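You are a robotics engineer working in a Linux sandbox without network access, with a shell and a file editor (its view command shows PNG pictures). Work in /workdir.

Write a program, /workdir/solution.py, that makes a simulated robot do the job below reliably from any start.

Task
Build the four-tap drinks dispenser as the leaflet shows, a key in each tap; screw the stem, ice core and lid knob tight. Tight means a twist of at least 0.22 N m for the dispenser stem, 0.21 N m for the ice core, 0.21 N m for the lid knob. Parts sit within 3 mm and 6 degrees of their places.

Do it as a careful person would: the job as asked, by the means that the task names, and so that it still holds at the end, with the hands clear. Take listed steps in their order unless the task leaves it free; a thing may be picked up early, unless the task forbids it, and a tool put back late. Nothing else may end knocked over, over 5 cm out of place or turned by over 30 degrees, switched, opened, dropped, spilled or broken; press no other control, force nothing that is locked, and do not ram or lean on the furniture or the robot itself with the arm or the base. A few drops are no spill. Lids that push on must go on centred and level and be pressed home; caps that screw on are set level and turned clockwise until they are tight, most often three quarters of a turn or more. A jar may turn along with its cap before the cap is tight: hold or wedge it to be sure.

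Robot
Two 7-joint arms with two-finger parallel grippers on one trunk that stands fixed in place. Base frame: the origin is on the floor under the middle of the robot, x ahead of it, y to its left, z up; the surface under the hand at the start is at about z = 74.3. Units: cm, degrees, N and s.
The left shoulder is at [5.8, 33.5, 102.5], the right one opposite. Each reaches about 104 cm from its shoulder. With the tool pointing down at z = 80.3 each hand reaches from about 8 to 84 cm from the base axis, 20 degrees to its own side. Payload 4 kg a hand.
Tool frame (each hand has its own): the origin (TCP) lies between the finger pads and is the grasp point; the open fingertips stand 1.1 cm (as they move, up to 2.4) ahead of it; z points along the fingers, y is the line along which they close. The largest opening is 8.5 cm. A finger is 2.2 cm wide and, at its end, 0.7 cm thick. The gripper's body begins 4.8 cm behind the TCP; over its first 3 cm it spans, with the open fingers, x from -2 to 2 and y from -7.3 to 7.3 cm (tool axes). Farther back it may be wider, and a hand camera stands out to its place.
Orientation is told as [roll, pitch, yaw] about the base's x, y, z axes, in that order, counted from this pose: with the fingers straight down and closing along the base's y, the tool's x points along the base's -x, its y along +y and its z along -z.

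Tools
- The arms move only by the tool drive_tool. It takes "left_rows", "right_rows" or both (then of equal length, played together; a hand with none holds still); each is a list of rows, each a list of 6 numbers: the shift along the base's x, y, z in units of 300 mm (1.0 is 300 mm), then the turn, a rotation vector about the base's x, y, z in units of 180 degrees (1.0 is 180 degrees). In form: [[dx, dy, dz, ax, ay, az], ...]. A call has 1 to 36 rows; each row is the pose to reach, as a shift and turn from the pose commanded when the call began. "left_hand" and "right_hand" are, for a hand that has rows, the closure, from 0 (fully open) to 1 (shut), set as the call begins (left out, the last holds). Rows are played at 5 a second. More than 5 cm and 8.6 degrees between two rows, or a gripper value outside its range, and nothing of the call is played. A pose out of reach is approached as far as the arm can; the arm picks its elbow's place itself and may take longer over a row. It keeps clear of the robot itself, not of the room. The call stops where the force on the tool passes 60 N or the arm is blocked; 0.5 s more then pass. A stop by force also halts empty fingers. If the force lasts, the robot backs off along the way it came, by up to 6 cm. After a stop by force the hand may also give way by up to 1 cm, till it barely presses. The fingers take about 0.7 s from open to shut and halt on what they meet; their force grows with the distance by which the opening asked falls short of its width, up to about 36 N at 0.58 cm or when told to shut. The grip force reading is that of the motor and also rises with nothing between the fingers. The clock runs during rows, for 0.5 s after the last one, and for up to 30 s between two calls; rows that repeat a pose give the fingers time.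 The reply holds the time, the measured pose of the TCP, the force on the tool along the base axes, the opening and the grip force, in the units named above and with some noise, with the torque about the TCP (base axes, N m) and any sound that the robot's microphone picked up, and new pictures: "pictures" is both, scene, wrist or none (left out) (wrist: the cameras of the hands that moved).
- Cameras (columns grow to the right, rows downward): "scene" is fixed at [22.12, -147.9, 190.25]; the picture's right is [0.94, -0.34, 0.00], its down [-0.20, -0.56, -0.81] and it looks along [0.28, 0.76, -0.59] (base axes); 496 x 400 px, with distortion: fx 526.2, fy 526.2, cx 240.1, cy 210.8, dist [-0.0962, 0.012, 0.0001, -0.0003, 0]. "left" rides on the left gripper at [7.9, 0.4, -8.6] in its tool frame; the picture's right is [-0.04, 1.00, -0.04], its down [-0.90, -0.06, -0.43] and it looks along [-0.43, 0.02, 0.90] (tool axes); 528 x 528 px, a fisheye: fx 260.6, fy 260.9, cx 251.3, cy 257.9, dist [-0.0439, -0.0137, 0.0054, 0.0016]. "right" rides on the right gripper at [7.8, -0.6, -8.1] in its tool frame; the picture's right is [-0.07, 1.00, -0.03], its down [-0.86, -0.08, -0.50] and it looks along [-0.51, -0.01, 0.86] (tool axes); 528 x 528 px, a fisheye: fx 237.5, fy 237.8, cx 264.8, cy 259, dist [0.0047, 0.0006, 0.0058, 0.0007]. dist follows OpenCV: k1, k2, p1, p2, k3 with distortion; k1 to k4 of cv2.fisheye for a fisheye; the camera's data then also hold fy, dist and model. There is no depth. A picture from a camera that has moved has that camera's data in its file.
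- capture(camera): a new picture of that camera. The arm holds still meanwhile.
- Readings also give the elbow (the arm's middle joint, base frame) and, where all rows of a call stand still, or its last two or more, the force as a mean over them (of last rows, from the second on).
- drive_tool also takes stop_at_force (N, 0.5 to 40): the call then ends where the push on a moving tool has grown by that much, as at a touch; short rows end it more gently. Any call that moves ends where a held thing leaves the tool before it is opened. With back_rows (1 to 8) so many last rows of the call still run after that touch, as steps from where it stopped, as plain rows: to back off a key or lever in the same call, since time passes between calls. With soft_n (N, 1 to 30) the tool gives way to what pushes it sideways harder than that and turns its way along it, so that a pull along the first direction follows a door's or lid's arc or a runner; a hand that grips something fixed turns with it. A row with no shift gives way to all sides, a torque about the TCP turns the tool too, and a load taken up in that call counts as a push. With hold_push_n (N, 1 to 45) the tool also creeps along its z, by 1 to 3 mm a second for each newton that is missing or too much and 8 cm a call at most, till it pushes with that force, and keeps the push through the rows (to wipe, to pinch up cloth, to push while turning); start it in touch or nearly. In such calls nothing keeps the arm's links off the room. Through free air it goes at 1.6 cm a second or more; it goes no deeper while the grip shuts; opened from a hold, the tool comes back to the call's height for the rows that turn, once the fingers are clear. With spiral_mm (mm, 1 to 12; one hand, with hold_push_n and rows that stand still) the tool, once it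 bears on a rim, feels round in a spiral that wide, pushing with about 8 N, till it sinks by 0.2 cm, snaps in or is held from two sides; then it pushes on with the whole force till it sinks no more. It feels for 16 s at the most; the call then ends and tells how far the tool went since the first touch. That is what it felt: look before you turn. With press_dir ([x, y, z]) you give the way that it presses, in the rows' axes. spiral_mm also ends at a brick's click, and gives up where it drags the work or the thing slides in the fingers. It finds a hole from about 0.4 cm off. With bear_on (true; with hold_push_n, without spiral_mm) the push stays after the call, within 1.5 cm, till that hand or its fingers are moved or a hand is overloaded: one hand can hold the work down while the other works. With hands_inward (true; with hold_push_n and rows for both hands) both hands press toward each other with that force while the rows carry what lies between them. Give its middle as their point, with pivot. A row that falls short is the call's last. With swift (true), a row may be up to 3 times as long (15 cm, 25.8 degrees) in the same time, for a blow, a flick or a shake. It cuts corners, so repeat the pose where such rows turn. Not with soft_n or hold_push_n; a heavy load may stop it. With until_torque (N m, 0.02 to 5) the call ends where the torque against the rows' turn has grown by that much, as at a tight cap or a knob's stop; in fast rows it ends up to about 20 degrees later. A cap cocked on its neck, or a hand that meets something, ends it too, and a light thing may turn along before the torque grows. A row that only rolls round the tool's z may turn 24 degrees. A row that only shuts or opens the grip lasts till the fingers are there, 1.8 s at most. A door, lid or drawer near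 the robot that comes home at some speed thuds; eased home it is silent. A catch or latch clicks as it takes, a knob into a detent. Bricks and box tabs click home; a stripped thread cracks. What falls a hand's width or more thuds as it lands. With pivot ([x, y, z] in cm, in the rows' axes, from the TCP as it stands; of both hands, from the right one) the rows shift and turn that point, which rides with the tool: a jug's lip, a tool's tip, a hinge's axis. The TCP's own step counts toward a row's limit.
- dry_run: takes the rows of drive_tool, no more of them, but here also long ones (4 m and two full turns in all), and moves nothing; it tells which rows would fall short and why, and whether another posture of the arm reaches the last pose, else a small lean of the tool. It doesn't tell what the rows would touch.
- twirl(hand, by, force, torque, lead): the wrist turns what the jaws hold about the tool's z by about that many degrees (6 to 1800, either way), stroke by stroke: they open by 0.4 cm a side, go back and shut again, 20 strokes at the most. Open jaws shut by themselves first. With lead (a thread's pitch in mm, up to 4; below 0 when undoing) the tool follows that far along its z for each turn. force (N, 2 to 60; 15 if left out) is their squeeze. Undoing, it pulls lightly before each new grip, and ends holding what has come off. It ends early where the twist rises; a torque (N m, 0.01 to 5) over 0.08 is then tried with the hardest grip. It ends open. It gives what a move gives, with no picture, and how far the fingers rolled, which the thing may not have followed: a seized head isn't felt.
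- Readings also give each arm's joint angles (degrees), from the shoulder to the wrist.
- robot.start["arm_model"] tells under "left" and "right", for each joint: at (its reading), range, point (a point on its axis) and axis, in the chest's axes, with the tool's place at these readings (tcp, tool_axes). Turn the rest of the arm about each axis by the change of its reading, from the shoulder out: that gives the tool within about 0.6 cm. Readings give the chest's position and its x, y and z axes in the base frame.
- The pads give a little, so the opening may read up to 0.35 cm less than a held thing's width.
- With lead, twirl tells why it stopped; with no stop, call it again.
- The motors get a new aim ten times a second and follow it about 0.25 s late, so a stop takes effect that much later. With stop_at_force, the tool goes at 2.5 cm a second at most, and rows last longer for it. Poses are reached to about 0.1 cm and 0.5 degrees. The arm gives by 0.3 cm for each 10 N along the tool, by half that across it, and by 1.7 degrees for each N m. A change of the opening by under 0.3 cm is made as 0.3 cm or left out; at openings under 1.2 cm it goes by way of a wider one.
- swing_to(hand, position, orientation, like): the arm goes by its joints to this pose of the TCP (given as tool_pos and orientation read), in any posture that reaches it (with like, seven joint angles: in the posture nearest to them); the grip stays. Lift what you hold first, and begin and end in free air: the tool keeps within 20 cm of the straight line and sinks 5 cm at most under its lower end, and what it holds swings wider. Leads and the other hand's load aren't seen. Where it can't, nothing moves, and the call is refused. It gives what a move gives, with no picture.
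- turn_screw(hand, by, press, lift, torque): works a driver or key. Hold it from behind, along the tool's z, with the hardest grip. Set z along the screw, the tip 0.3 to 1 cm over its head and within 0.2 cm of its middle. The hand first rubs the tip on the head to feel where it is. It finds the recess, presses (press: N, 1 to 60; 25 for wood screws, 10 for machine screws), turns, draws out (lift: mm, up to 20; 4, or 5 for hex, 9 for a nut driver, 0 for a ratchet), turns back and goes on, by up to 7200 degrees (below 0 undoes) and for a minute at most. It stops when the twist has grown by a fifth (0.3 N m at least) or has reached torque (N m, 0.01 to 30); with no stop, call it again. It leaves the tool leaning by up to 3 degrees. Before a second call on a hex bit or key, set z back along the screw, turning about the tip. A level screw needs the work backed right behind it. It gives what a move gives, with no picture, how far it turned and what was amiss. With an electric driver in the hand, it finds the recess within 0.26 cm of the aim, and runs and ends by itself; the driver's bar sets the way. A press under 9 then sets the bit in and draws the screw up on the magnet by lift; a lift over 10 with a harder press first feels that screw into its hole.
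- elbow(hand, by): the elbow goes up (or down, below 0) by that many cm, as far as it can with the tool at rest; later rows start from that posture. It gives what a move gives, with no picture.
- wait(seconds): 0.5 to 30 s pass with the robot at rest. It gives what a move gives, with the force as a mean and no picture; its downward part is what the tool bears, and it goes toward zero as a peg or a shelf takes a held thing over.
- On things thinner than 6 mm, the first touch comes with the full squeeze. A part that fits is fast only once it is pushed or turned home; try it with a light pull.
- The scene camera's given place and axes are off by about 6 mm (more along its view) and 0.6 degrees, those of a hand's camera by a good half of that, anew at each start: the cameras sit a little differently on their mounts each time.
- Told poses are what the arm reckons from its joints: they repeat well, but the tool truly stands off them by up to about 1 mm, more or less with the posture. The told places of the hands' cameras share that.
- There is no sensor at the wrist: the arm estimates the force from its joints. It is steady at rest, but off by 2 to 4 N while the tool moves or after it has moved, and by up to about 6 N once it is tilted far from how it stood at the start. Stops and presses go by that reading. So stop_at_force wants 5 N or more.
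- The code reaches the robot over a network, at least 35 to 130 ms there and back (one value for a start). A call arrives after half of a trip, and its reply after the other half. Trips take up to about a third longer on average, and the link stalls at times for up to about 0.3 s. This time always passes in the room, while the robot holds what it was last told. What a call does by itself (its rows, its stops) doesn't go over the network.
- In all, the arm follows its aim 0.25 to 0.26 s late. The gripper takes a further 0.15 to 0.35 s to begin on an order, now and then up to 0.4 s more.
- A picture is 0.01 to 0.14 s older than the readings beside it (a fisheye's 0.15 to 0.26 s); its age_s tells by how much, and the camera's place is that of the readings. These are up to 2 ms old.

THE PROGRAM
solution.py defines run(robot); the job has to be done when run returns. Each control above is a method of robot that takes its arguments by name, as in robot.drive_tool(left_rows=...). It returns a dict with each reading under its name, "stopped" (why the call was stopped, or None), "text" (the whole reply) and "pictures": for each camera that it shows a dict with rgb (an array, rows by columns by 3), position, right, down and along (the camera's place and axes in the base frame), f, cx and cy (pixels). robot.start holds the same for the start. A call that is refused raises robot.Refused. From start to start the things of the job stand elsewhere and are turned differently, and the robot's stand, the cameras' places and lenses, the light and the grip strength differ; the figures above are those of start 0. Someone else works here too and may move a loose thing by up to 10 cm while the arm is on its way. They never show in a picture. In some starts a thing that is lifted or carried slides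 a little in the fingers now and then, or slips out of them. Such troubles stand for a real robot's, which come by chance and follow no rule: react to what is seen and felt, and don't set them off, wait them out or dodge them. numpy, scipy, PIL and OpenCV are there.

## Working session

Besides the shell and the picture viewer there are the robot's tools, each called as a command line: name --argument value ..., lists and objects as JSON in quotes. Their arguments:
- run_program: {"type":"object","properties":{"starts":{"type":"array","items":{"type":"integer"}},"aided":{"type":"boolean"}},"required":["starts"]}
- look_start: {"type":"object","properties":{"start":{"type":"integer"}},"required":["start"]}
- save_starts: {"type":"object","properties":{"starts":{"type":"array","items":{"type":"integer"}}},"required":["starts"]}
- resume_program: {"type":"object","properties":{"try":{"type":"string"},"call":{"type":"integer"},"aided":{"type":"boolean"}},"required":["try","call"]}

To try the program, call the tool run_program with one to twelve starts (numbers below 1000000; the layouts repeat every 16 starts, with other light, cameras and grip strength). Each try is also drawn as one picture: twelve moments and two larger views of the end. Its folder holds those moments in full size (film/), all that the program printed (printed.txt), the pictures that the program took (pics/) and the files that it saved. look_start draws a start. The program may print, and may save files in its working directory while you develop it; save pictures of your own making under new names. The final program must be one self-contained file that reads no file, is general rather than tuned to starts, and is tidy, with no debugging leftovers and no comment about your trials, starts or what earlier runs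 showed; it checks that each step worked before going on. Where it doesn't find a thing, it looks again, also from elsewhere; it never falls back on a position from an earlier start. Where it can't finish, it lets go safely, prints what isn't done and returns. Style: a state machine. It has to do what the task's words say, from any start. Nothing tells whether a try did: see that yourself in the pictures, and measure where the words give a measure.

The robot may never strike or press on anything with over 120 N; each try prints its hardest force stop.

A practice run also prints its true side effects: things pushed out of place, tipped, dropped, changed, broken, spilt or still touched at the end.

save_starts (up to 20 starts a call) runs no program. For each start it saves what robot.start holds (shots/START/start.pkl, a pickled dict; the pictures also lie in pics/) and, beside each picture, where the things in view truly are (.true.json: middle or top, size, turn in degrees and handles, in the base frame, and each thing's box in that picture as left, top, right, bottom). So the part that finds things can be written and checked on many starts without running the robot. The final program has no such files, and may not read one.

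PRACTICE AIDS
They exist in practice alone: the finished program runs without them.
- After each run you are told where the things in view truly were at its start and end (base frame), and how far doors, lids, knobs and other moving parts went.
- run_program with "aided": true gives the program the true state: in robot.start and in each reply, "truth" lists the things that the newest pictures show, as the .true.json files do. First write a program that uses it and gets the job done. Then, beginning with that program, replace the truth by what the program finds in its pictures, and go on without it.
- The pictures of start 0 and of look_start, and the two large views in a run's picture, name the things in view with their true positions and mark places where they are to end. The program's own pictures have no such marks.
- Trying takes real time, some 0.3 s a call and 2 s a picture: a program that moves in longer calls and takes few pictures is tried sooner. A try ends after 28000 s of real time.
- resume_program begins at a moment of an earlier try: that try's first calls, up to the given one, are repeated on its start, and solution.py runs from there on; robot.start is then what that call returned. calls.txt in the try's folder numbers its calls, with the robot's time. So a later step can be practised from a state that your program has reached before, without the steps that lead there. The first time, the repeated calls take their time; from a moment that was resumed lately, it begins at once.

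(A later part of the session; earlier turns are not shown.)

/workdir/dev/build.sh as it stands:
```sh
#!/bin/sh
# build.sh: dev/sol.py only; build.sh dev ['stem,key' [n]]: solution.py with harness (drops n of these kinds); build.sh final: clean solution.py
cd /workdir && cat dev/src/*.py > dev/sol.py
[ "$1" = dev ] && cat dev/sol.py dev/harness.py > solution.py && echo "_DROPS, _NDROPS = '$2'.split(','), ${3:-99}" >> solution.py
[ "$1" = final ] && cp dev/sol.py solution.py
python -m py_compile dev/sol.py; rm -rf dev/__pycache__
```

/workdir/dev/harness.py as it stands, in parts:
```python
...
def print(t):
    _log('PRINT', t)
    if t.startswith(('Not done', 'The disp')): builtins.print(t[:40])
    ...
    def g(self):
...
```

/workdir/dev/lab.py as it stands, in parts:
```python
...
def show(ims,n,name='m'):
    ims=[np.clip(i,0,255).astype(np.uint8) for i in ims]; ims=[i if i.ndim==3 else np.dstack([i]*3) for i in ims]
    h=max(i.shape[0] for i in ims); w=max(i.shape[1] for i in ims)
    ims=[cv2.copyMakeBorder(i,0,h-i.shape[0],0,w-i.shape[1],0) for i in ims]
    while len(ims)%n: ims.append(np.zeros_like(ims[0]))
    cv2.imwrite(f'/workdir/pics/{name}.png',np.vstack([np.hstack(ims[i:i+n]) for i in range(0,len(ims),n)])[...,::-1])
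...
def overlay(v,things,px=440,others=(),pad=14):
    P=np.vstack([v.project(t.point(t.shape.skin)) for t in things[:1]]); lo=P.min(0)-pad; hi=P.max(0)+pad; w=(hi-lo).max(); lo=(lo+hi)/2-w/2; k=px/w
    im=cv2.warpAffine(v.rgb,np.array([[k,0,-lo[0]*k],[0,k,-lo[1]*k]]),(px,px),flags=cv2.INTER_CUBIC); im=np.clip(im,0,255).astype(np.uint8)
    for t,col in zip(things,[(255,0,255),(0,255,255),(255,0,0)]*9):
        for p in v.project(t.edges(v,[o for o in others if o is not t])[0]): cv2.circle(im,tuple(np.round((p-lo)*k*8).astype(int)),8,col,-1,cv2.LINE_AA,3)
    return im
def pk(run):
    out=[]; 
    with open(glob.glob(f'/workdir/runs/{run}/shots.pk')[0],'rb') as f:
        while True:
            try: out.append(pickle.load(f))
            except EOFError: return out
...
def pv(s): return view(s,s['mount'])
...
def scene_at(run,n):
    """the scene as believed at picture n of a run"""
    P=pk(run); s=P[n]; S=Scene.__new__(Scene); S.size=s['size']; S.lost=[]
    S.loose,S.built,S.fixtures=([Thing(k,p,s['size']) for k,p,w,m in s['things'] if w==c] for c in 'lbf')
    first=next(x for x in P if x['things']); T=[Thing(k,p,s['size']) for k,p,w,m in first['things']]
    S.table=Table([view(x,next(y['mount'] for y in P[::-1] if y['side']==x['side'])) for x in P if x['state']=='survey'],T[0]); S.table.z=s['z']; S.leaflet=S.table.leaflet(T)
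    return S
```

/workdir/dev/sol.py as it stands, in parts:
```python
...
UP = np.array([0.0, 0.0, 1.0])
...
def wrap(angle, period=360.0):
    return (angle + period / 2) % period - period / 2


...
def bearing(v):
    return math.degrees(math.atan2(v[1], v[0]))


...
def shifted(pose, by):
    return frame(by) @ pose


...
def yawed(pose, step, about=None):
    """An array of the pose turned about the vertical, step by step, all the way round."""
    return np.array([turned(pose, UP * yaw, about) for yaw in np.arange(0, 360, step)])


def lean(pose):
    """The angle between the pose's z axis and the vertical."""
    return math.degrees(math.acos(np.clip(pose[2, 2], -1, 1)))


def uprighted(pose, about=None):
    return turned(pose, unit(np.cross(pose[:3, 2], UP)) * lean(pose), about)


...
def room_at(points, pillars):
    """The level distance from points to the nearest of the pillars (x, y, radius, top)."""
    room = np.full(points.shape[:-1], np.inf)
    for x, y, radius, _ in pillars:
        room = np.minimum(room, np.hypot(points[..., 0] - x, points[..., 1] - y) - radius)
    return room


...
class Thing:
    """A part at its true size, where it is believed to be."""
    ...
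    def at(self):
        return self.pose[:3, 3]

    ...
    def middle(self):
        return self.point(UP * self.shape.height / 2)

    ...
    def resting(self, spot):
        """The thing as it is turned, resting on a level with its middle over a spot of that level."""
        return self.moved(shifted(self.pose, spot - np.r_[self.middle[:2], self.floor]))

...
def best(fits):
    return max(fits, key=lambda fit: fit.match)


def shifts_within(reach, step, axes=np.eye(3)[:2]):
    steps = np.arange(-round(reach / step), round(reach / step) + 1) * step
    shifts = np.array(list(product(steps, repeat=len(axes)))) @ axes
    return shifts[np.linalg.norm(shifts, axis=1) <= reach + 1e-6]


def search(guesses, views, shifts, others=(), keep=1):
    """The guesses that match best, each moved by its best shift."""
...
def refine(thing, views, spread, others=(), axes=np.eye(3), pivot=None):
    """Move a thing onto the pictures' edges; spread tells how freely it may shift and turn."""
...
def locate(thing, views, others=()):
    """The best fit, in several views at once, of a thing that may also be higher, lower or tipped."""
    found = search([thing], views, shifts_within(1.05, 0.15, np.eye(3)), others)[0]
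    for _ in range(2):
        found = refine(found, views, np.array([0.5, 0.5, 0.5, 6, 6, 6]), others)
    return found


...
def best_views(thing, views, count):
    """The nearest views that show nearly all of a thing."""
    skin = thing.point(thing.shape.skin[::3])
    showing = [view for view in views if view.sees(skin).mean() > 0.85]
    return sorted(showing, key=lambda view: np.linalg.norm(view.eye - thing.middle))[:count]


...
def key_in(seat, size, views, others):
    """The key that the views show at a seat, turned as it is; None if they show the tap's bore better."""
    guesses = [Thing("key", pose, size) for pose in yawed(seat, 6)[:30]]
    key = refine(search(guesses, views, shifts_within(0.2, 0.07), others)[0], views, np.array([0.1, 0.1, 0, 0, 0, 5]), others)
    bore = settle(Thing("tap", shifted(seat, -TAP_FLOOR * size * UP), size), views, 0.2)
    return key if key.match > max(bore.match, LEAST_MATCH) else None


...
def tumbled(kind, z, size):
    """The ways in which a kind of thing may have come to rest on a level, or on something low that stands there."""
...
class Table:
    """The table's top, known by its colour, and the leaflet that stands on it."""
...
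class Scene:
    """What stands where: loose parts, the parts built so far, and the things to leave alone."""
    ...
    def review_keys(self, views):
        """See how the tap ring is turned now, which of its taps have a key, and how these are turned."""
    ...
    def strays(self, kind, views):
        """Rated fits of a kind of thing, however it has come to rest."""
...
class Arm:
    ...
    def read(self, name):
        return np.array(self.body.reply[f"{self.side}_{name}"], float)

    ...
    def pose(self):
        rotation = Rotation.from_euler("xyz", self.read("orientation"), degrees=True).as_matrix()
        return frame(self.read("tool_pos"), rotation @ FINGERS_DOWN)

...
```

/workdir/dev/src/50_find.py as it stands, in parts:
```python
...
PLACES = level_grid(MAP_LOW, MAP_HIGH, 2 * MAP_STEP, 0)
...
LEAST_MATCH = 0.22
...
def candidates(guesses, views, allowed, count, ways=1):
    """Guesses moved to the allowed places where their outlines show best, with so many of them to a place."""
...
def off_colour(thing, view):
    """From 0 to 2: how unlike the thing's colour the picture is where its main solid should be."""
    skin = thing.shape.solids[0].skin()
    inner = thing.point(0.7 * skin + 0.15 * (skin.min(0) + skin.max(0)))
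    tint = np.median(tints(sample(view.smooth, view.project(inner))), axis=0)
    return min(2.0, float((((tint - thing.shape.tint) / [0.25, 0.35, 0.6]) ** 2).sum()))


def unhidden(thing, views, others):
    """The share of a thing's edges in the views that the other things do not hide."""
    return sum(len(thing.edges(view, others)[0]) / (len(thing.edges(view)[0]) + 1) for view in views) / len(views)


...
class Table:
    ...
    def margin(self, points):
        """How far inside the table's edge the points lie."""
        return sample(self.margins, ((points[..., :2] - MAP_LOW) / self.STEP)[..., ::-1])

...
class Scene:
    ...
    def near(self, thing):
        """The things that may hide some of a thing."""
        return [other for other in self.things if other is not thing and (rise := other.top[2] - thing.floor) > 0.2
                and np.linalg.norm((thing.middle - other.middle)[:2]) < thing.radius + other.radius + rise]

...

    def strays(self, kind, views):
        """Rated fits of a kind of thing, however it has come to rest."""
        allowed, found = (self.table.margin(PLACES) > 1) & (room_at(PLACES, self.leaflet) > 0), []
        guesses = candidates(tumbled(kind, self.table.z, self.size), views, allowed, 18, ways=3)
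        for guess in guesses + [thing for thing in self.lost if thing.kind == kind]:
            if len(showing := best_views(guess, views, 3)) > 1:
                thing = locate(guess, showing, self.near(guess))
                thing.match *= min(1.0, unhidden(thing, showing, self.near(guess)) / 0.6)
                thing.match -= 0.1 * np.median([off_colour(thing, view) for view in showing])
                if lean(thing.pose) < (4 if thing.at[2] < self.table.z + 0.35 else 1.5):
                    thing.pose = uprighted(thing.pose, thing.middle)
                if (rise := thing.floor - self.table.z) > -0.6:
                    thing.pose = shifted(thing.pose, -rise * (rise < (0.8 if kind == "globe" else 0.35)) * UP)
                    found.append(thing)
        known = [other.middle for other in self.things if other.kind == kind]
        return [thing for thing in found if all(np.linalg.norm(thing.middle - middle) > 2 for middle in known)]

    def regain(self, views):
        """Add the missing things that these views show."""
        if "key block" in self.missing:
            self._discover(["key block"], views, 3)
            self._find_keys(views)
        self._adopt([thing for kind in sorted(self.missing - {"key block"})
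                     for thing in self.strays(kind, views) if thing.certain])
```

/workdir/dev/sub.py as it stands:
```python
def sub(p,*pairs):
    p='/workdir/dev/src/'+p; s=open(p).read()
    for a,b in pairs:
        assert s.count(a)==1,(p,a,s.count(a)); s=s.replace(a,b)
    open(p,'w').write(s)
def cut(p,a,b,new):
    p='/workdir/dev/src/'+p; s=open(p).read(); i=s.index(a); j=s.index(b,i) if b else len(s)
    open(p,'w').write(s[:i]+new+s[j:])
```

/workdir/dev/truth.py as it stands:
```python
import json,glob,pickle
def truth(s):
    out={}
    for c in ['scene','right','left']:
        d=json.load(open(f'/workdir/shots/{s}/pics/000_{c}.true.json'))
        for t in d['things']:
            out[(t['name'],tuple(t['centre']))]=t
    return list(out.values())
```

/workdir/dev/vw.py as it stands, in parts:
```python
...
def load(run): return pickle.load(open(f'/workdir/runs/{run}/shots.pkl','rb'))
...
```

```bash
cd /workdir/dev; grep -nE 'FOUND|^PLAN (lid|knob)|^PRINT (lid|knob|Not)' ../runs/044_start37/log.txt | grep -v trial | cut -c1-125 | tail -9; cat > t_kn.py <<'E'
from lab import *
P=pk('044_start37')
for vs in ([179,180,181],[183,184,185]):
    S=scene_at('044_start37',vs[0]); V=[pv(P[k]) for k in vs]
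    F=sorted(S.strays('knob',V),key=lambda t:-t.match)[:5]; print([(round(t.match,2),round(lean(t.pose)),t.middle.round(1).tolist()) for t in F])
    T=[t for t in P[vs[1]]['truth'] if t['name']=='lid knob'][0]; print(T)
    G=[g.resting(np.r_[T['centre'][:2],S.table.z]) for g in tumbled('knob',S.table.z,S.size) if g.floor<S.table.z+.1]
    B=sorted([locate(g,V) for g in G],key=lambda t:-t.match)[:3]; print('best',len(G),[(round(t.match,2),round(lean(t.pose))) for t in B])
show([overlay(v,[t],200) for t in (F[0],B[0]) for v in V],6)
E
python t_kn.py
```

```text
769:PRINT lid, approach: it is not where it was
776: FOUND v[206, 207, 208] knob m0.46 lean 175 rise 0.0 err[ 0.25  0.01 -0.02] tilt 76
778:PLAN knob right [ 49.77 -20.71  76.69] -> spot [ 59.61 -36.96  75.15] tilt 145 cost 4.8
783:PRINT lid, approach: it is not where it was
790: FOUND v[210, 211, 212] knob m0.44 lean 176 rise 0.0 err[ 0.22  0.01 -0.02] tilt 76
794:PLAN knob right [ 49.74 -20.71  76.68] -> spot [ 59.61 -36.96  75.15] tilt 144 cost 4.8
799:PRINT lid, approach: it is not where it was
806: FOUND v[214, 215, 216] knob m0.45 lean 176 rise 0.0 err[ 0.23  0.02 -0.03] tilt 76
808:PRINT Not done: lid, knob
[(np.float64(0.48), 177, [49.2, -20.7, 75.2]), (np.float64(0.4), 174, [49.2, -20.6, 75.2]), (np.float64(0.27), 0, [62.9, -23.0, 76.4]), (np.float64(0.21), 176, [62.8, -23.0, 77.1]), (np.float64(0.05), 6, [63.0, -22.9, 75.2])]
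{'name': 'lid knob', 'centre': [48.9, -20.6, 75.2], 'size': [3.1, 3.1, 3.1], 'yaw': 29.0, 'tilt': 74, 'foot_top_z': [72.8, 77.5]}
best 47 [(0.67, 75), (0.67, 76), (0.63, 72)]
[(np.float64(0.41), 175, [49.7, -20.5, 75.2]), (np.float64(0.21), 7, [59.9, -9.1, 77.4]), (np.float64(0.2), 9, [63.0, -23.0, 76.0]), (np.float64(0.2), 5, [60.3, -9.2, 76.4]), (np.float64(0.17), 3, [47.8, -21.2, 78.9])]
{'name': 'lid knob', 'centre': [49.5, -20.6, 75.2], 'size': [3.1, 3.1, 3.1], 'yaw': 34.0, 'tilt': 76, 'foot_top_z': [72.8, 77.5]}
best 47 [(0.58, 75), (0.57, 74), (0.47, 2)]
```

View /workdir/pics/m.png

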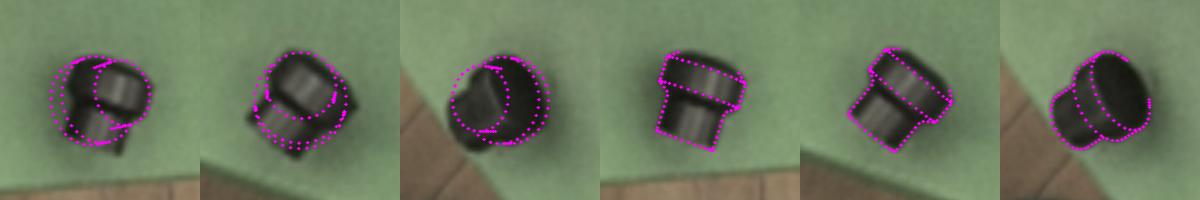

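```bash
cd /workdir/dev; python - <<'E'
from sub import *
cut('50_find.py','    def strays(self','    def regain(self','''    def rated(self, guesses, views):
        """Fits from guesses at a stray thing, rated by edges and colour."""
        found = []
        for guess in guesses:
            if len(showing := best_views(guess, views, 3)) < 2:
                continue
            thing = locate(guess, showing, self.near(guess))
            thing.match *= min(1.0, unhidden(thing, showing, self.near(guess)) / 0.6)
            thing.match -= 0.1 * np.median([off_colour(thing, view) for view in showing])
            if lean(thing.pose) < (4 if thing.at[2] < self.table.z + 0.35 else 1.5):
                thing.pose = uprighted(thing.pose, thing.middle)
            rise = thing.floor - self.table.z
            if rise < (0.8 if thing.kind == "globe" else 0.35):
                thing.pose = shifted(thing.pose, -rise * UP)
            known = [other for other in self.things if other.kind == thing.kind]
            if rise > -0.6 and all(np.linalg.norm(thing.middle - other.middle) > 2 for other in known):
                found.append(thing)
        return found

    def strays(self, kind, views):
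        """Rated fits of a kind of thing, however it has come to rest."""
        ways = tumbled(kind, self.table.z, self.size)
        allowed = (self.table.margin(PLACES) > 1) & (room_at(PLACES, self.leaflet) > 0)
        guesses = candidates(ways, views, allowed, 18, ways=3) + [thing for thing in self.lost if thing.kind == kind]
        found = self.rated(guesses, views)
        if found and (first := best(found)).match > LEAST_MATCH:
            guesses = [way.resting(np.r_[first.middle[:2], way.floor])
                       for way in ways if abs(way.floor - first.floor) < 1]
            showing = best_views(first, views, 3) or views
            found += self.rated(search(guesses, showing, shifts_within(0.9, 0.15), keep=3), views)
        return found

''')
E
./build.sh; time python t_kn.py | cut -c1-150 | grep -v name; cat t_stray.py
```

```text
[(np.float64(0.66), 75, [48.8, -20.5, 75.1]), (np.float64(0.48), 177, [49.2, -20.7, 75.1]), (np.float64(0.48), 177, [49.2, -20.7, 75.2]), (np.float64(
best 47 [(0.67, 75), (0.67, 76), (0.63, 72)]
[(np.float64(0.57), 75, [49.5, -20.6, 75.1]), (np.float64(0.55), 80, [49.5, -20.6, 75.1]), (np.float64(0.43), 175, [49.7, -20.6, 75.2]), (np.float64(0
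best 47 [(0.58, 75), (0.57, 74), (0.47, 2)]
"""t_stray.py run:n [kind]: strays in the three pictures from n on, and the planner's next move"""
from lab import *
def terr(t,tr):
    c=[x for x in tr if NAMES.get(x['name'])==t.kind]
    if not c: return 'absent'
    x=min(c,key=lambda x:np.linalg.norm(x['centre']-t.middle)); return f"err{t.middle-x['centre']} tilt {x['tilt']}"
if __name__=='__main__':
  ims=[]
  for a in sys.argv[1:]:
    run,n=a.split(':'); run=run.replace('_','_start'); n=int(n); P=pk(run); S=scene_at(run,n); V=[pv(s) for s in P[n:n+3]]; tr=sum((s['truth'] for s in P[n:n+3]),[])
    S.review(V); S.lost=[]
    for kind in sorted(S.missing-{'key block'}):
        F=sorted(S.strays(kind,V),key=lambda t:-t.match); seen=[]
        for t in F:
            if all(np.linalg.norm(t.middle-o.middle)>.5 or abs(lean(t.pose)-lean(o.pose))>6 for o in seen) and len(seen)<3: seen.append(t); print(a,kind,f'm{t.match:.2f} lean {lean(t.pose):.0f} rise {t.floor-S.table.z:.1f}',terr(t,tr))
        c=[x for x in tr if NAMES.get(x['name'])==kind]
        if F: ims.append(overlay(V[1],F[:1],330,pad=40))
    S.regain(V); kind=LEAFLET[len(S.built)].kind
    if S.waiting(kind):
        m=Planner(S,Body(FakeRobot).arms).advance(kind); print('  ->',m and (m.thing.kind,m.arm.side,m.opening,round(m.cost,1),round(lean(m.goal))))
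  show(ims,min(len(ims),5))
real	0m18.080s
user	0m17.831s
sys	0m0.602s
```

```bash
cd /workdir/dev; ./build.sh dev; cat ev.sh
```

```text
#!/bin/sh
# ev.sh 023 [extra pattern]: setbacks per start, repeats folded
for d in $(ls -dv /workdir/runs/$1_*); do echo "== ${d##*/}: $(tail -1 $d/printed.txt | cut -c1-22) spirals $(grep -c spiral $d/log.txt)"; grep -E "^!!|^DROP|${2:-XXX}" $d/log.txt | sed -E "s/(Setback|Slipped)\(.//; s/ +/ /g; s/stopped in row [0-9]+ \([a-z ]+\)://; s/; the commanded.*//" | cut -c1-${3:-120} | uniq -c | sed -E 's/^ +(1 )?//'; done
```

run_program --starts '[64,66,68,70,71,74,76,78]' --aided true

```text
start 64: the program ran to its end; ended at 1016 s after 348 calls; force stops 0; side effects: none; picture: runs/047_start64/film.png
truly, at the start (base frame, cm): dispenser foot middle [71.3, -7.8, 77.0], turned -114.0 degrees; drip pan middle [75.3, -27.5, 75.1], turned -90.0 degrees; drip grid middle [73.2, 10.8, 75.4], turned -111.0 degrees; tap ring middle [68.2, 26.7, 76.1], turned -47.0 degrees; tap key middle [55.8, -26.0, 76.5], turned -32.0 degrees; tap key middle [56.0, -30.2, 76.5], turned -13.0 degrees; tap key middle [56.1, -34.5, 76.5], turned -8.0 degrees; tap key middle [56.2, -38.8, 76.5], turned -117.0 degrees; rubber seal middle [58.3, -7.2, 75.7], turned 108.0 degrees; glass globe middle [85.3, 32.3, 78.3], turned -62.0 degrees; strainer ring middle [67.7, -49.6, 75.1], turned -69.0 degrees; dispenser lid middle [80.6, -48.7, 76.2], turned -85.0 degrees; dispenser stem middle [55.2, 10.4, 80.1], turned -95.0 degrees; ice core middle [62.8, -38.5, 80.3], turned -95.0 degrees; lid knob middle [61.7, -29.6, 75.8], turned -93.0 degrees; seal rest middle [58.3, -7.2, 74.9], turned -85.0 degrees
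truly, at the end (base frame, cm): dispenser foot middle [55.9, -60.9, 77.0], turned -149.0 degrees; drip pan middle [56.0, -60.9, 76.6], turned -124.0 degrees; drip grid middle [56.0, -60.9, 77.2], turned -148.0 degrees; tap ring middle [55.9, -60.9, 85.7], turned -125.0 degrees; tap key middle [50.3, -57.1, 87.6], turned -124.0 degrees; tap key middle [52.0, -66.6, 87.6], turned -35.0 degrees; tap key middle [61.5, -64.9, 87.6], turned -126.0 degrees; glass globe middle [55.9, -60.9, 92.0], turned -172.0 degrees; strainer ring middle [55.9, -60.9, 89.2], turned -93.0 degrees; dispenser lid middle [55.9, -60.9, 97.4], turned -83.0 degrees; dispenser stem middle [55.9, -60.9, 84.1], turned -19.0 degrees; ice core middle [55.9, -60.9, 94.4], turned -14.0 degrees; lid knob middle [55.9, -60.9, 100.8], turned 130.0 degrees
The dispenser is built.

start 66: the program ran to its end; ended at 957 s after 327 calls; force stops 0; side effects: none; picture: runs/047_start66/film.png
truly, at the start (base frame, cm): dispenser foot middle [70.6, -26.4, 76.7], turned -80.0 degrees; drip pan middle [83.8, -6.2, 74.8], turned -98.0 degrees; drip grid middle [70.2, -45.9, 75.1], turned -101.0 degrees; tap ring middle [72.3, 6.8, 75.8], turned -49.0 degrees; tap key middle [53.8, -40.1, 76.2], turned 64.0 degrees; tap key middle [53.0, -44.2, 76.2], turned 19.0 degrees; tap key middle [52.2, -48.3, 76.2], turned -17.0 degrees; tap key middle [51.4, -52.4, 76.2], turned -10.0 degrees; rubber seal middle [54.9, -15.7, 75.3], turned 103.0 degrees; glass globe middle [86.3, 10.3, 78.0], turned -87.0 degrees; strainer ring middle [57.9, -65.6, 74.8], turned -94.0 degrees; dispenser lid middle [72.0, -67.2, 75.8], turned -126.0 degrees; dispenser stem middle [68.1, -11.0, 79.7],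 turned -121.0 degrees; ice core middle [57.1, -48.7, 79.9], turned -76.0 degrees; lid knob middle [50.8, -32.0, 75.5], turned -114.0 degrees; key block middle [52.6, -46.2, 74.9], turned -101.0 degrees
truly, at the end (base frame, cm): drip pan middle [66.0, -26.8, 76.3], turned -112.0 degrees; drip grid middle [66.1, -26.9, 76.9], turned -89.0 degrees; tap ring middle [66.0, -26.9, 85.2], turned -81.0 degrees; tap key middle [59.4, -28.0, 87.1], turned 101.0 degrees; tap key middle [72.6, -25.8, 87.1], turned -81.0 degrees; tap key middle [64.9, -20.3, 87.1], turned 10.0 degrees; tap key middle [67.1, -33.5, 87.1], turned 11.0 degrees; rubber seal middle [65.9, -26.9, 87.2], turned 84.0 degrees; glass globe middle [66.0, -26.9, 91.4], turned -110.0 degrees; strainer ring middle [66.0, -26.9, 88.7], turned -43.0 degrees; dispenser lid middle [65.9, -26.9, 96.7], turned -98.0 degrees; dispenser stem middle [66.0, -26.9, 83.7], turned -108.0 degrees; ice core middle [66.0, -26.9, 93.8], turned -74.0 degrees; lid knob middle [66.0, -26.9, 100.0], turned -83.0 degrees; key block middle [52.6, -46.3, 74.9], turned -101.0 degrees
The dispenser is built.

start 68: the program ran to its end; ended at 1015 s after 348 calls; force stops 0; side effects: none; picture: runs/047_start68/film.png
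truly, at the start (base frame, cm): dispenser foot middle [74.2, -16.2, 77.3], turned -76.0 degrees; drip pan middle [87.4, 4.6, 75.3], turned -88.0 degrees; drip grid middle [66.7, 21.2, 75.7], turned -94.0 degrees; tap ring middle [74.4, -32.5, 76.4], turned -57.0 degrees; tap key middle [53.9, -22.1, 76.8], turned 174.0 degrees; tap key middle [54.4, -26.5, 76.8], turned -87.0 degrees; tap key middle [54.9, -30.9, 76.8], turned 76.0 degrees; tap key middle [55.5, -35.3, 76.8], turned -109.0 degrees; rubber seal middle [55.8, -0.1, 75.8], turned 50.0 degrees; glass globe middle [90.6, 26.2, 78.7], turned -91.0 degrees; strainer ring middle [63.1, -48.1, 75.3], turned -85.0 degrees; dispenser lid middle [77.9, -47.6, 76.4], turned -72.0 degrees; dispenser stem middle [63.7, -0.4, 80.5], turned -100.0 degrees; ice core middle [63.4, -37.9, 80.7], turned -94.0 degrees; lid knob middle [61.1, -25.4, 76.1], turned -43.0 degrees; key block middle [54.7, -28.7, 75.4], turned -83.0 degrees
truly, at the end (base frame, cm): dispenser foot middle [54.1, -62.0, 77.3], turned -138.0 degrees; drip pan middle [54.2, -62.0, 76.9], turned -104.0 degrees; drip grid middle [54.2, -62.0, 77.6], turned -137.0 degrees; tap ring middle [54.2, -62.0, 86.4], turned -89.0 degrees; tap key middle [47.2, -62.1, 88.3], turned 89.0 degrees; tap key middle [61.3, -61.9, 88.3], turned 89.0 degrees; tap key middle [54.3, -69.0, 88.3], turned -1.0 degrees; glass globe middle [54.2, -61.9, 92.9], turned 160.0 degrees; strainer ring middle [54.1, -62.0, 90.0], turned -100.0 degrees; dispenser lid middle [54.1, -62.0, 98.5], turned -84.0 degrees; dispenser stem middle [54.1, -62.0, 84.7], turned 133.0 degrees; ice core middle [54.1, -62.0, 95.4], turned 123.0 degrees; lid knob middle [54.1, -62.0, 102.0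], turned 73.0 degrees
The dispenser is built.

start 70: the program ran to its end; ended at 918 s after 308 calls; force stops 0; side effects: none; picture: runs/047_start70/film.png
truly, at the start (base frame, cm): dispenser foot middle [66.3, -27.9, 76.8], turned -64.0 degrees; drip pan middle [84.1, -6.9, 74.9], turned -109.0 degrees; drip grid middle [69.3, -48.7, 75.2], turned -86.0 degrees; tap ring middle [71.7, 9.1, 75.9], turned -48.0 degrees; tap key middle [54.0, -34.9, 76.3], turned -80.0 degrees; tap key middle [53.1, -39.0, 76.3], turned -136.0 degrees; tap key middle [52.1, -43.2, 76.3], turned -78.0 degrees; tap key middle [51.2, -47.3, 76.3], turned -49.0 degrees; rubber seal middle [69.6, -15.0, 75.5], turned -106.0 degrees; glass globe middle [90.9, 8.9, 78.1], turned -75.0 degrees; strainer ring middle [56.6, -59.4, 74.9], turned -81.0 degrees; dispenser lid middle [69.3, -64.2, 75.9], turned -85.0 degrees; dispenser stem middle [65.7, -4.3, 79.8], turned -109.0 degrees; ice core middle [57.8, -49.1, 80.0], turned -106.0 degrees; lid knob middle [59.4, -44.6, 75.6], turned -134.0 degrees; key block middle [52.6, -41.1, 75.0], turned -103.0 degrees
truly, at the end (base frame, cm): drip pan middle [66.4, -27.8, 76.4], turned -111.0 degrees; drip grid middle [66.4, -27.9, 77.0], turned -62.0 degrees; tap ring middle [66.3, -27.9, 85.3], turned -83.0 degrees; tap key middle [59.7, -28.7, 87.2], turned -83.0 degrees; tap key middle [67.1, -34.7, 87.2], turned -174.0 degrees; tap key middle [73.0, -27.2, 87.2], turned -84.0 degrees; tap key middle [65.6, -21.2, 87.2], turned 8.0 degrees; rubber seal middle [66.4, -27.9, 87.4], turned -130.0 degrees; glass globe middle [66.4, -27.9, 91.6], turned -111.0 degrees; strainer ring middle [66.3, -27.9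, 88.8], turned -56.0 degrees; dispenser lid middle [66.4, -27.9, 96.8], turned -54.0 degrees; dispenser stem middle [66.3, -27.9, 83.8], turned 72.0 degrees; ice core middle [66.3, -27.9, 93.9], turned 57.0 degrees; lid knob middle [66.3, -27.9, 100.1], turned -65.0 degrees; key block middle [52.5, -41.1, 75.0], turned -103.0 degrees
The dispenser is built.

start 71: the program ran to its end; ended at 970 s after 330 calls; force stops 0; side effects: none; picture: runs/047_start71/film.png
truly, at the start (base frame, cm): dispenser foot middle [70.7, -12.2, 77.5], turned -86.0 degrees; drip pan middle [76.2, 5.4, 75.6], turned -79.0 degrees; drip grid middle [65.4, 23.0, 76.0], turned -98.0 degrees; tap ring middle [76.9, -29.8, 76.6], turned -59.0 degrees; tap key middle [57.3, -20.9, 77.0], turned 100.0 degrees; tap key middle [58.0, -25.1, 77.0], turned 107.0 degrees; tap key middle [58.7, -29.3, 77.0], turned -14.0 degrees; tap key middle [59.5, -33.6, 77.0], turned -63.0 degrees; rubber seal middle [58.1, -2.6, 76.1], turned 59.0 degrees; glass globe middle [84.8, 27.5, 78.9], turned -74.0 degrees; strainer ring middle [54.9, -44.5, 75.6], turned -58.0 degrees; dispenser lid middle [78.2, -46.4, 76.7], turned -92.0 degrees; dispenser stem middle [62.6, 9.7, 80.6], turned -94.0 degrees; ice core middle [65.2, -37.2, 80.8], turned -125.0 degrees; lid knob middle [65.9, -24.0, 76.3], turned -88.0 degrees; seal rest middle [58.3, -2.2, 75.3], turned -124.0 degrees
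truly, at the end (base frame, cm): dispenser foot middle [58.2, -61.1, 77.5], turned -137.0 degrees; drip pan middle [58.3, -61.1, 77.1], turned -144.0 degrees; drip grid middle [58.3, -61.0, 77.8], turned -145.0 degrees; tap ring middle [58.2, -61.0, 86.2], turned -83.0 degrees; tap key middle [59.1, -67.7, 88.1], turned 7.0 degrees; tap key middle [57.4, -54.2, 88.1], turned 7.0 degrees; tap key middle [51.5, -61.8, 88.1], turned -85.0 degrees; glass globe middle [58.2, -61.1, 92.5], turned -170.0 degrees; strainer ring middle [58.2, -61.1, 89.7], turned -72.0 degrees; dispenser lid middle [58.2, -61.1, 97.9], turned -108.0 degrees; dispenser stem middle [58.2, -61.1, 84.7], turned 130.0 degrees; ice core middle [58.2, -61.1, 94.9], turned 88.0 degrees; lid knob middle [58.2, -61.1, 101.3], turned -18.0 degrees
The dispenser is built.

start 74: the program ran to its end; ended at 945 s after 329 calls; force stops 0; side effects: none; picture: runs/047_start74/film.png
truly, at the start (base frame, cm): dispenser foot middle [71.6, -12.6, 75.8], turned -107.0 degrees; drip pan middle [81.0, 3.2, 73.8], turned -91.0 degrees; drip grid middle [75.5, -34.8, 74.2], turned -99.0 degrees; tap ring middle [64.7, 21.2, 74.9], turned -72.0 degrees; tap key middle [56.3, -31.0, 75.2], turned -140.0 degrees; tap key middle [55.3, -35.1, 75.2], turned -1.0 degrees; tap key middle [54.4, -39.2, 75.2], turned 43.0 degrees; tap key middle [53.5, -43.3, 75.2], turned 102.0 degrees; rubber seal middle [54.8, -6.1, 74.5], turned 79.0 degrees; glass globe middle [84.2, 23.7, 77.1], turned -123.0 degrees; strainer ring middle [60.4, -57.7, 73.8], turned -54.0 degrees; dispenser lid middle [77.1, -54.2, 74.9], turned -94.0 degrees; dispenser stem middle [66.2, 1.0, 78.7], turned -119.0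 degrees; ice core middle [64.8, -45.3, 78.9], turned -74.0 degrees; lid knob middle [61.3, -34.6, 74.6], turned -80.0 degrees; key block middle [54.9, -37.1, 73.9], turned -103.0 degrees
truly, at the end (base frame, cm): drip pan middle [64.1, -17.2, 75.3], turned -125.0 degrees; drip grid middle [64.1, -17.2, 76.0], turned -80.0 degrees; tap ring middle [64.0, -17.2, 84.3], turned -97.0 degrees; tap key middle [57.4, -16.4, 86.2], turned -96.0 degrees; tap key middle [63.2, -23.8, 86.2], turned -8.0 degrees; tap key middle [70.7, -18.0, 86.2], turned 82.0 degrees; tap key middle [64.8, -10.5, 86.2], turned 173.0 degrees; rubber seal middle [64.1, -17.1, 86.3], turned 54.0 degrees; glass globe middle [64.1, -17.2, 90.5], turned -163.0 degrees; strainer ring middle [64.0, -17.1, 87.7], turned -15.0 degrees; dispenser lid middle [64.1, -17.1, 95.7], turned -67.0 degrees; dispenser stem middle [64.0, -17.1, 82.8], turned 65.0 degrees; ice core middle [64.0, -17.1, 92.8], turned 108.0 degrees; lid knob middle [64.0, -17.1, 99.0], turned -11.0 degrees
The dispenser is built.

start 76: the program ran to its end; ended at 1164 s after 398 calls; force stops 0; side effects: none; picture: runs/047_start76/film.png
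truly, at the start (base frame, cm): dispenser foot middle [76.1, -17.6, 75.7], turned -75.0 degrees; drip pan middle [82.7, -1.0, 73.9], turned -100.0 degrees; drip grid middle [77.8, -37.2, 74.2], turned -89.0 degrees; tap ring middle [70.9, 21.9, 74.9], turned -76.0 degrees; tap key middle [56.2, -19.9, 75.2], turned -21.0 degrees; tap key middle [55.0, -23.9, 75.2], turned -159.0 degrees; tap key middle [53.8, -27.9, 75.2], turned 134.0 degrees; tap key middle [52.7, -31.9, 75.2], turned 109.0 degrees; rubber seal middle [60.4, -9.6, 74.4], turned 99.0 degrees; glass globe middle [89.2, 21.3, 77.0], turned -144.0 degrees; strainer ring middle [54.5, -51.3, 73.9], turned -92.0 degrees; dispenser lid middle [76.2, -52.0, 74.9], turned -101.0 degrees; dispenser stem middle [68.0, -0.9, 78.7], turned -95.0 degrees; ice core middle [63.0, -40.5, 78.9], turned -100.0 degrees; lid knob middle [61.8, -32.8, 74.6], turned -93.0 degrees; key block middle [54.4, -25.9, 73.9], turned -106.0 degrees
truly, at the end (base frame, cm): dispenser foot middle [56.0, -51.9, 75.7], turned -90.0 degrees; drip pan middle [56.0, -52.0, 75.3], turned -70.0 degrees; drip grid middle [56.0, -52.0, 76.0], turned -113.0 degrees; tap ring middle [56.0, -51.9, 84.2], turned -118.0 degrees; tap key middle [59.1, -46.1, 86.1], turned -28.0 degrees; tap key middle [52.9, -57.7, 86.1], turned 152.0 degrees; tap key middle [50.1, -48.8, 86.1], turned 61.0 degrees; tap key middle [61.8, -55.0, 86.1], turned 61.0 degrees; rubber seal middle [56.0, -51.9, 86.2], turned 42.0 degrees; glass globe middle [56.0, -51.8, 90.4], turned 140.0 degrees; strainer ring middle [56.0, -52.0, 87.6], turned -88.0 degrees; dispenser lid middle [56.0, -51.9, 95.6], turned -114.0 degrees; dispenser stem middle [56.0, -51.9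, 82.7], turned 148.0 degrees; ice core middle [56.0, -51.9, 92.7], turned 126.0 degrees; lid knob middle [56.0, -51.9, 98.8], turned -76.0 degrees
Not done: squaring a key

start 78: the program ran to its end; ended at 933 s after 330 calls; force stops 0; side effects: none; picture: runs/047_start78/film.png
truly, at the start (base frame, cm): dispenser foot middle [73.9, -24.3, 77.0], turned -76.0 degrees; drip pan middle [90.3, -5.2, 75.1], turned -117.0 degrees; drip grid middle [70.6, -42.0, 75.4], turned -90.0 degrees; tap ring middle [69.4, 13.3, 76.1], turned -42.0 degrees; tap key middle [51.3, -30.6, 76.5], turned 80.0 degrees; tap key middle [50.4, -34.7, 76.5], turned -92.0 degrees; tap key middle [49.5, -38.9, 76.5], turned 88.0 degrees; tap key middle [48.6, -43.1, 76.5], turned -79.0 degrees; rubber seal middle [52.7, -21.1, 75.6], turned 51.0 degrees; glass globe middle [91.6, 9.5, 78.3], turned -108.0 degrees; strainer ring middle [54.0, -54.9, 75.1], turned -133.0 degrees; dispenser lid middle [73.2, -57.5, 76.1], turned -90.0 degrees; dispenser stem middle [66.6, -1.4, 80.0], turned -105.0 degrees; ice core middle [60.2, -43.4, 80.2], turned -84.0 degrees; lid knob middle [61.6, -32.3, 75.8], turned -91.0 degrees; seal rest middle [52.7, -20.9, 74.8], turned -125.0 degrees
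truly, at the end (base frame, cm): drip pan middle [63.7, -14.9, 76.6], turned -115.0 degrees; drip grid middle [63.8, -14.8, 77.2], turned -73.0 degrees; tap ring middle [63.8, -14.9, 85.7], turned -95.0 degrees; tap key middle [70.5, -15.5, 87.6], turned 87.0 degrees; tap key middle [57.0, -14.4, 87.6], turned -94.0 degrees; tap key middle [63.2, -21.7, 87.6], turned -5.0 degrees; tap key middle [64.3, -8.1, 87.6], turned -1.0 degrees; rubber seal middle [63.7, -14.9, 87.7], turned 46.0 degrees; glass globe middle [63.8, -14.8, 91.9], turned -143.0 degrees; strainer ring middle [63.8, -14.8, 89.2], turned -88.0 degrees; dispenser lid middle [63.8, -14.8, 97.3], turned -38.0 degrees; dispenser stem middle [63.8, -14.9, 84.1], turned 159.0 degrees; ice core middle [63.8, -14.9, 94.3], turned -172.0 degrees; lid knob middle [63.8, -14.9, 100.6], turned 86.0 degrees; key block middle [49.9, -36.8, 75.2], turned -102.0 degrees
The dispenser is built.
```

```bash
cd /workdir/dev; ./build.sh final; ./ev.sh 047 'KEYS|FOUND' 100 | sed -E 's/KEYS v\[([0-9]+)[^]]*\]/K\1/; s/it caught on the way down.*/caught/'; python t_jolt.py 047 3
```

```text
== 047_start64: The dispenser is built spirals 0
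!! lower seal: caught
 K88 ring -0.1 57:1.2/3 146:0.7/0 -124:-0.3/-1 -33:-2.4/-1
!! lower strainer: caught
4 !! lower lid: caught
 K117 ring -0.1 146:-0.4/1 -125:1.5/0 -36:-1.2/-1 55:0.7/3
== 047_start66: The dispenser is built spirals 2
4 !! lower seal: caught
 K87 ring 1.3 101:0.2/1 -170:10.6/14 -80:-4.4/0 10:0.2/0
 K91 ring 1.0 101:-0.1/1 -170:0.7/2 -80:1.4/1 10:-0.6/0
 K110 ring 2.0 99:-0.8/1 -170:20.8/3 -80:1.2/2 10:-1.8/0
 K114 ring 0.1 -171:2.0/2 -81:1.4/2 9:0.6/0 99:0.8/1
== 047_start68: The dispenser is built spirals 0
!! grasp globe: the fingers did not close on it')
 FOUND v[72, 73, 74] globe m0.59 lean 0 rise 0.0 err[ 0.05 0.01 -0.02] tilt 0
 K91 ring -1.8 91:28.4/20 -179:13.6/11 -89:-30.6/-29 1:6.5/7
 K95 ring -1.8 92:-1.7/-2 -178:0.1/-2 -89:4.5/-2 2:-0.8/-2
!! lower lid: caught
 K115 ring -0.6 91:-1.6/-2 -180:-1.2/-2 -89:-0.8/-2 2:-1.1/-2
== 047_start70: The dispenser is built spirals 2
4 !! lower seal: caught
!! lower globe: caught
 K82 ring 0.3 98:-0.2/1 -173:-15.3/-2 -83:-0.9/-1 7:-1.4/0
 K86 ring 0.3 98:2.0/1 -172:1.2/0 -83:0.1/-1 6:0.4/0
 K105 ring 0.3 97:0.8/1 -173:-0.6/0 -83:-0.5/-1 7:-0.4/-1
== 047_start71: The dispenser is built spirals 2
!! lift stem: it slipped out of the fingers')
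 FOUND v[34, 35, 36] stem m0.57 lean 0 rise 0.0 err[-0.13 -0.02 -0.08] tilt 0
 K99 ring -0.9 98:-0.3/-1 -173:-0.2/-2 -83:0.3/-1 7:0.2/1
!! lower strainer: caught
 K119 ring 0.1 98:-2.4/0 -174:-0.4/-2 -84:1.9/0 8:0.5/1
== 047_start74: The dispenser is built spirals 2
!! aim foot: it slipped out of the fingers')
 FOUND v[18, 19, 20] foot m0.68 lean 0 rise 0.0 err[-0.06 0.09 -0.05] tilt 0
 K89 ring 0.3 86:-1.8/-1 176:-0.3/0 -95:-0.6/-1 -6:-2.9/-1
!! lower lid: caught
 K109 ring 0.3 174:-1.0/1 -96:0.1/-1 -7:-2.0/-1 84:-2.0/0
== 047_start76: Not done: squaring a k spirals 0
!! lower seal: caught
 K91 ring -0.5 63:10.9/11 152:8.5/7 -117:7.7/8 -27:0.5/2
 K95 ring -0.3 63:-0.5/0 153:2.3/0 -117:-2.9/0 -27:0.7/2
 K114 ring -1.2 61:0.5/0 151:-10.8/0 -118:2.6/0 -29:6.8/3
 K118 ring -1.1 61:-0.1/0 152:-12.7/-1 -117:1.7/0 -28:-1.7/-1
 K122 ring -1.1 61:0.0/0 152:-14.2/-1 -117:1.5/0 -29:0.3/-1
 K126 ring -1.2 60:-0.2/0 152:-8.5/-1 -117:-0.2/0 -30:1.0/-1
 K130 ring -1.2 61:-0.3/0 152:-10.1/-1 -117:2.8/0 -29:-1.2/-1
== 047_start78: The dispenser is built spirals 0
!! lower key: caught
!! lower seal: caught
 K85 ring 0.8 87:2.2/3 178:-6.2/-8 -94:-0.5/0 -4:0.2/2
 K89 ring 0.5 87:0.8/3 177:-0.3/1 -94:1.6/0 -5:1.1/2
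 K108 ring 1.3 86:0.7/4 176:0.3/1 -94:0.6/0 -5:0.5/2
047 64 [1, 2, -1, 1] 18(-0.01) 10(-0.01) 1(-0.01)
047 66 [0, -1, 0, 0] 245(-0.09) 125(-0.05) 3(+0.00)
047 68 [10, 5, -29, 20] 2(+0.00) 14(-0.03) 1(+0.00)
047 70 [-1, 0, 1, 1] 246(-0.10) 53(-0.02) 3(+0.00)
047 71 [0, 0, 0, 0] 212(-0.09) 1(+0.00) 1(-0.01)
047 74 [-1, 0, 0, -1] 106(-0.02) 16(-0.01) 1(-0.01)
047 76 [8, 8, 5, 3] 238(-0.06) 195(-0.06) 7(+0.00)
047 78 [2, -10, 1, 3] 1(+0.00) 23(-0.01) 1(+0.00)
```

```bash
cd /workdir/dev; cat > t_in9.py <<'E'
from lab import *
import re
def cases():
    C=[]
    for d in sorted(glob.glob('/workdir/runs/04[7-9]_*')+glob.glob('/workdir/runs/05*')):
        run=os.path.basename(d)
        try: P=pk(run)
        except Exception: continue
        for m in re.finditer(r'KEYS v(\[.*?\])',open(d+'/log.txt').read()):
            vs=eval(m[1]); s=P[vs[0]]
            if s['truth']: C.append((run,vs,[P[k] for k in vs]))
    return C
def setup(c):
    run,vs,Q=c; s=Q[0]; S=Scene.__new__(Scene); S.size=s['size']; S.lost=[]; S.table=Table.__new__(Table); S.table.z=s['z']
    S.loose,S.built,S.fixtures=([Thing(k,p,s['size']) for k,p,w,m in s['things'] if w==c] for c in 'lbf')
    V=[pv(q) for q in Q]; S.review_keys(V); T=[t for q in Q for t in q['truth'] if t['name']=='tap key']
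    out=[]
    for seat in S.key_seats:
        t=min(T,key=lambda t:np.linalg.norm(t['centre']-seat[:3,3])); out.append((seat,t['yaw']))
    return S,V,out
if __name__=='__main__':
    C=cases(); pickle.dump(C,open('ins.pkl','wb')); ims=[]; E=[]
    for c in C:
        S,V,K=setup(c); hid=[t for t in S.built if t.kind!='key']
        for seat,yaw in K:
            B=best_views(Thing('key',seat,S.size),V,2)
            ks=[key_in(seat,S.size,b,hid) if b else None for b in (B,B[:1],B[1:])]
            e=[wrap(bearing(k.pose[:3,0])-yaw,180) if k else 99 for k in ks]; E.append(e)
            if abs(e[0])>5:
                print(c[0],c[1][0],np.round(e),[k and round(k.match,2) for k in ks],[round(np.linalg.norm(b.eye-seat[:3,3])) for b in B])
                if len(ims)<16: ims+=[overlay(b,[ks[0]],200,hid) for b in (B+B)[:2]]
    E=np.abs(E); print(len(E),(E>3).sum(0),(E>6).sum(0),(E>90).sum(0)); show(ims,8)
E
python t_in9.py
```

```text
047_start66 110 [20. 19. 99.] [0.23, 0.29, None] [17, 24]
047_start68 91 [ 7.  7. 26.] [0.33, 0.4, 0.3] [17, 24]
047_start70 82 [-13.  -0. -11.] [0.38, 0.41, 0.38] [17, 23]
047_start76 114 [-12.  -0.  -5.] [0.3, 0.32, 0.31] [18, 24]
047_start76 118 [-13.  -1.  -5.] [0.29, 0.42, 0.29] [18, 23]
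047_start76 122 [-14. -15.  -4.] [0.28, 0.32, 0.27] [18, 23]
047_start76 126 [-9. 21. -5.] [0.25, 0.28, 0.28] [18, 23]
047_start76 130 [-10.  20.  -2.] [0.27, 0.31, 0.3] [18, 23]
104 [12 13 32] [ 8  5 21] [0 0 7]
```

View /workdir/pics/m.png

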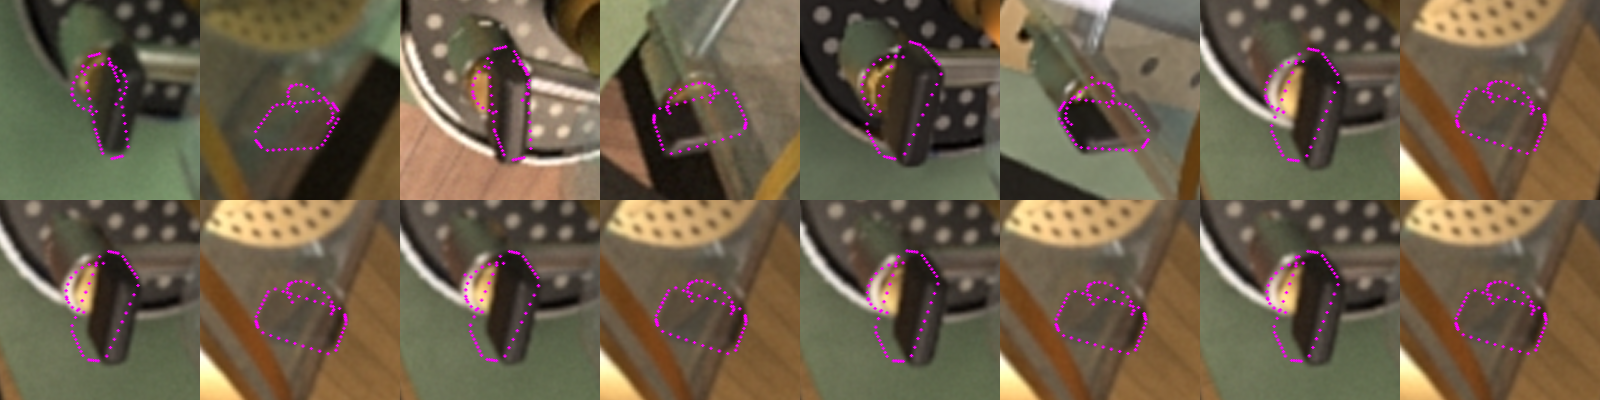

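```bash
cd /workdir/dev; cat > t_in10.py <<'E'
from t_in9 import *
C=pickle.load(open('ins.pkl','rb')); E=[]; ims=[]; D=[]
for c in C:
    S,V,K=setup(c); hid=[t for t in S.built if t.kind!='key']
    for seat,yaw in K:
        B=best_views(Thing('key',seat,S.size),V,1); G=[Thing("key", pose, S.size) for pose in yawed(seat, 6)[:30]]; ks=[]
        for r,keep in ((.2,1),(.42,1),(.42,4)):
            ks.append(best([refine(g,B,np.array([0.1, 0.1, 0, 0, 0, 5]),hid) for g in search(G,B,shifts_within(r,.07),hid,keep)]))
        e=[wrap(bearing(k.pose[:3,0])-yaw,180) for k in ks]; E.append(e); D.append(np.r_[(ks[-1].at-seat[:3,3])@seat[:3,:2],ks[-1].match])
        if abs(e[-1])>3.5: print(c[0],c[1][0],np.round(e),D[-1]); ims.append(overlay(B[0],ks[-1:],200,hid))
E=np.abs(E); print(len(E),(E>2).sum(0),(E>3).sum(0),(E>6).sum(0)); print(np.percentile(D,[0,5,50,95,100],axis=0).T); show(ims[:8],8)
E
python t_in10.py
```

```text
047_start64 88 [ 1.  1. -5.] [0.13 0.02 0.46]
047_start68 91 [7. 1. 8.] [0.18 0.08 0.4 ]
047_start68 115 [-1. -2. 21.] [ 0.24 -0.32  0.45]
047_start70 82 [-0. 21. 22.] [ 0.16 -0.21  0.44]
047_start70 105 [ 0.  0. 19.] [ 0.07 -0.16  0.45]
047_start71 99 [-2. -2. -6.] [0.2  0.1  0.51]
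047_start71 119 [-0. -0. -5.] [ 0.12 -0.07  0.49]
047_start76 95 [-4. -4. -4.] [-0.02  0.13  0.37]
047_start76 118 [ 1. -7. -7.] [ 0.23 -0.02  0.44]
047_start76 126 [21. -5. -5.] [0.23 0.37 0.41]
047_start76 126 [-1.  1. -6.] [ 0.28 -0.03  0.44]
104 [27 21 27] [13  9 14] [5 3 5]
[[-0.4  -0.23  0.04  0.24  0.32]
 [-0.32 -0.16  0.07  0.26  0.37]
 [ 0.37  0.41  0.49  0.56  0.61]]
```

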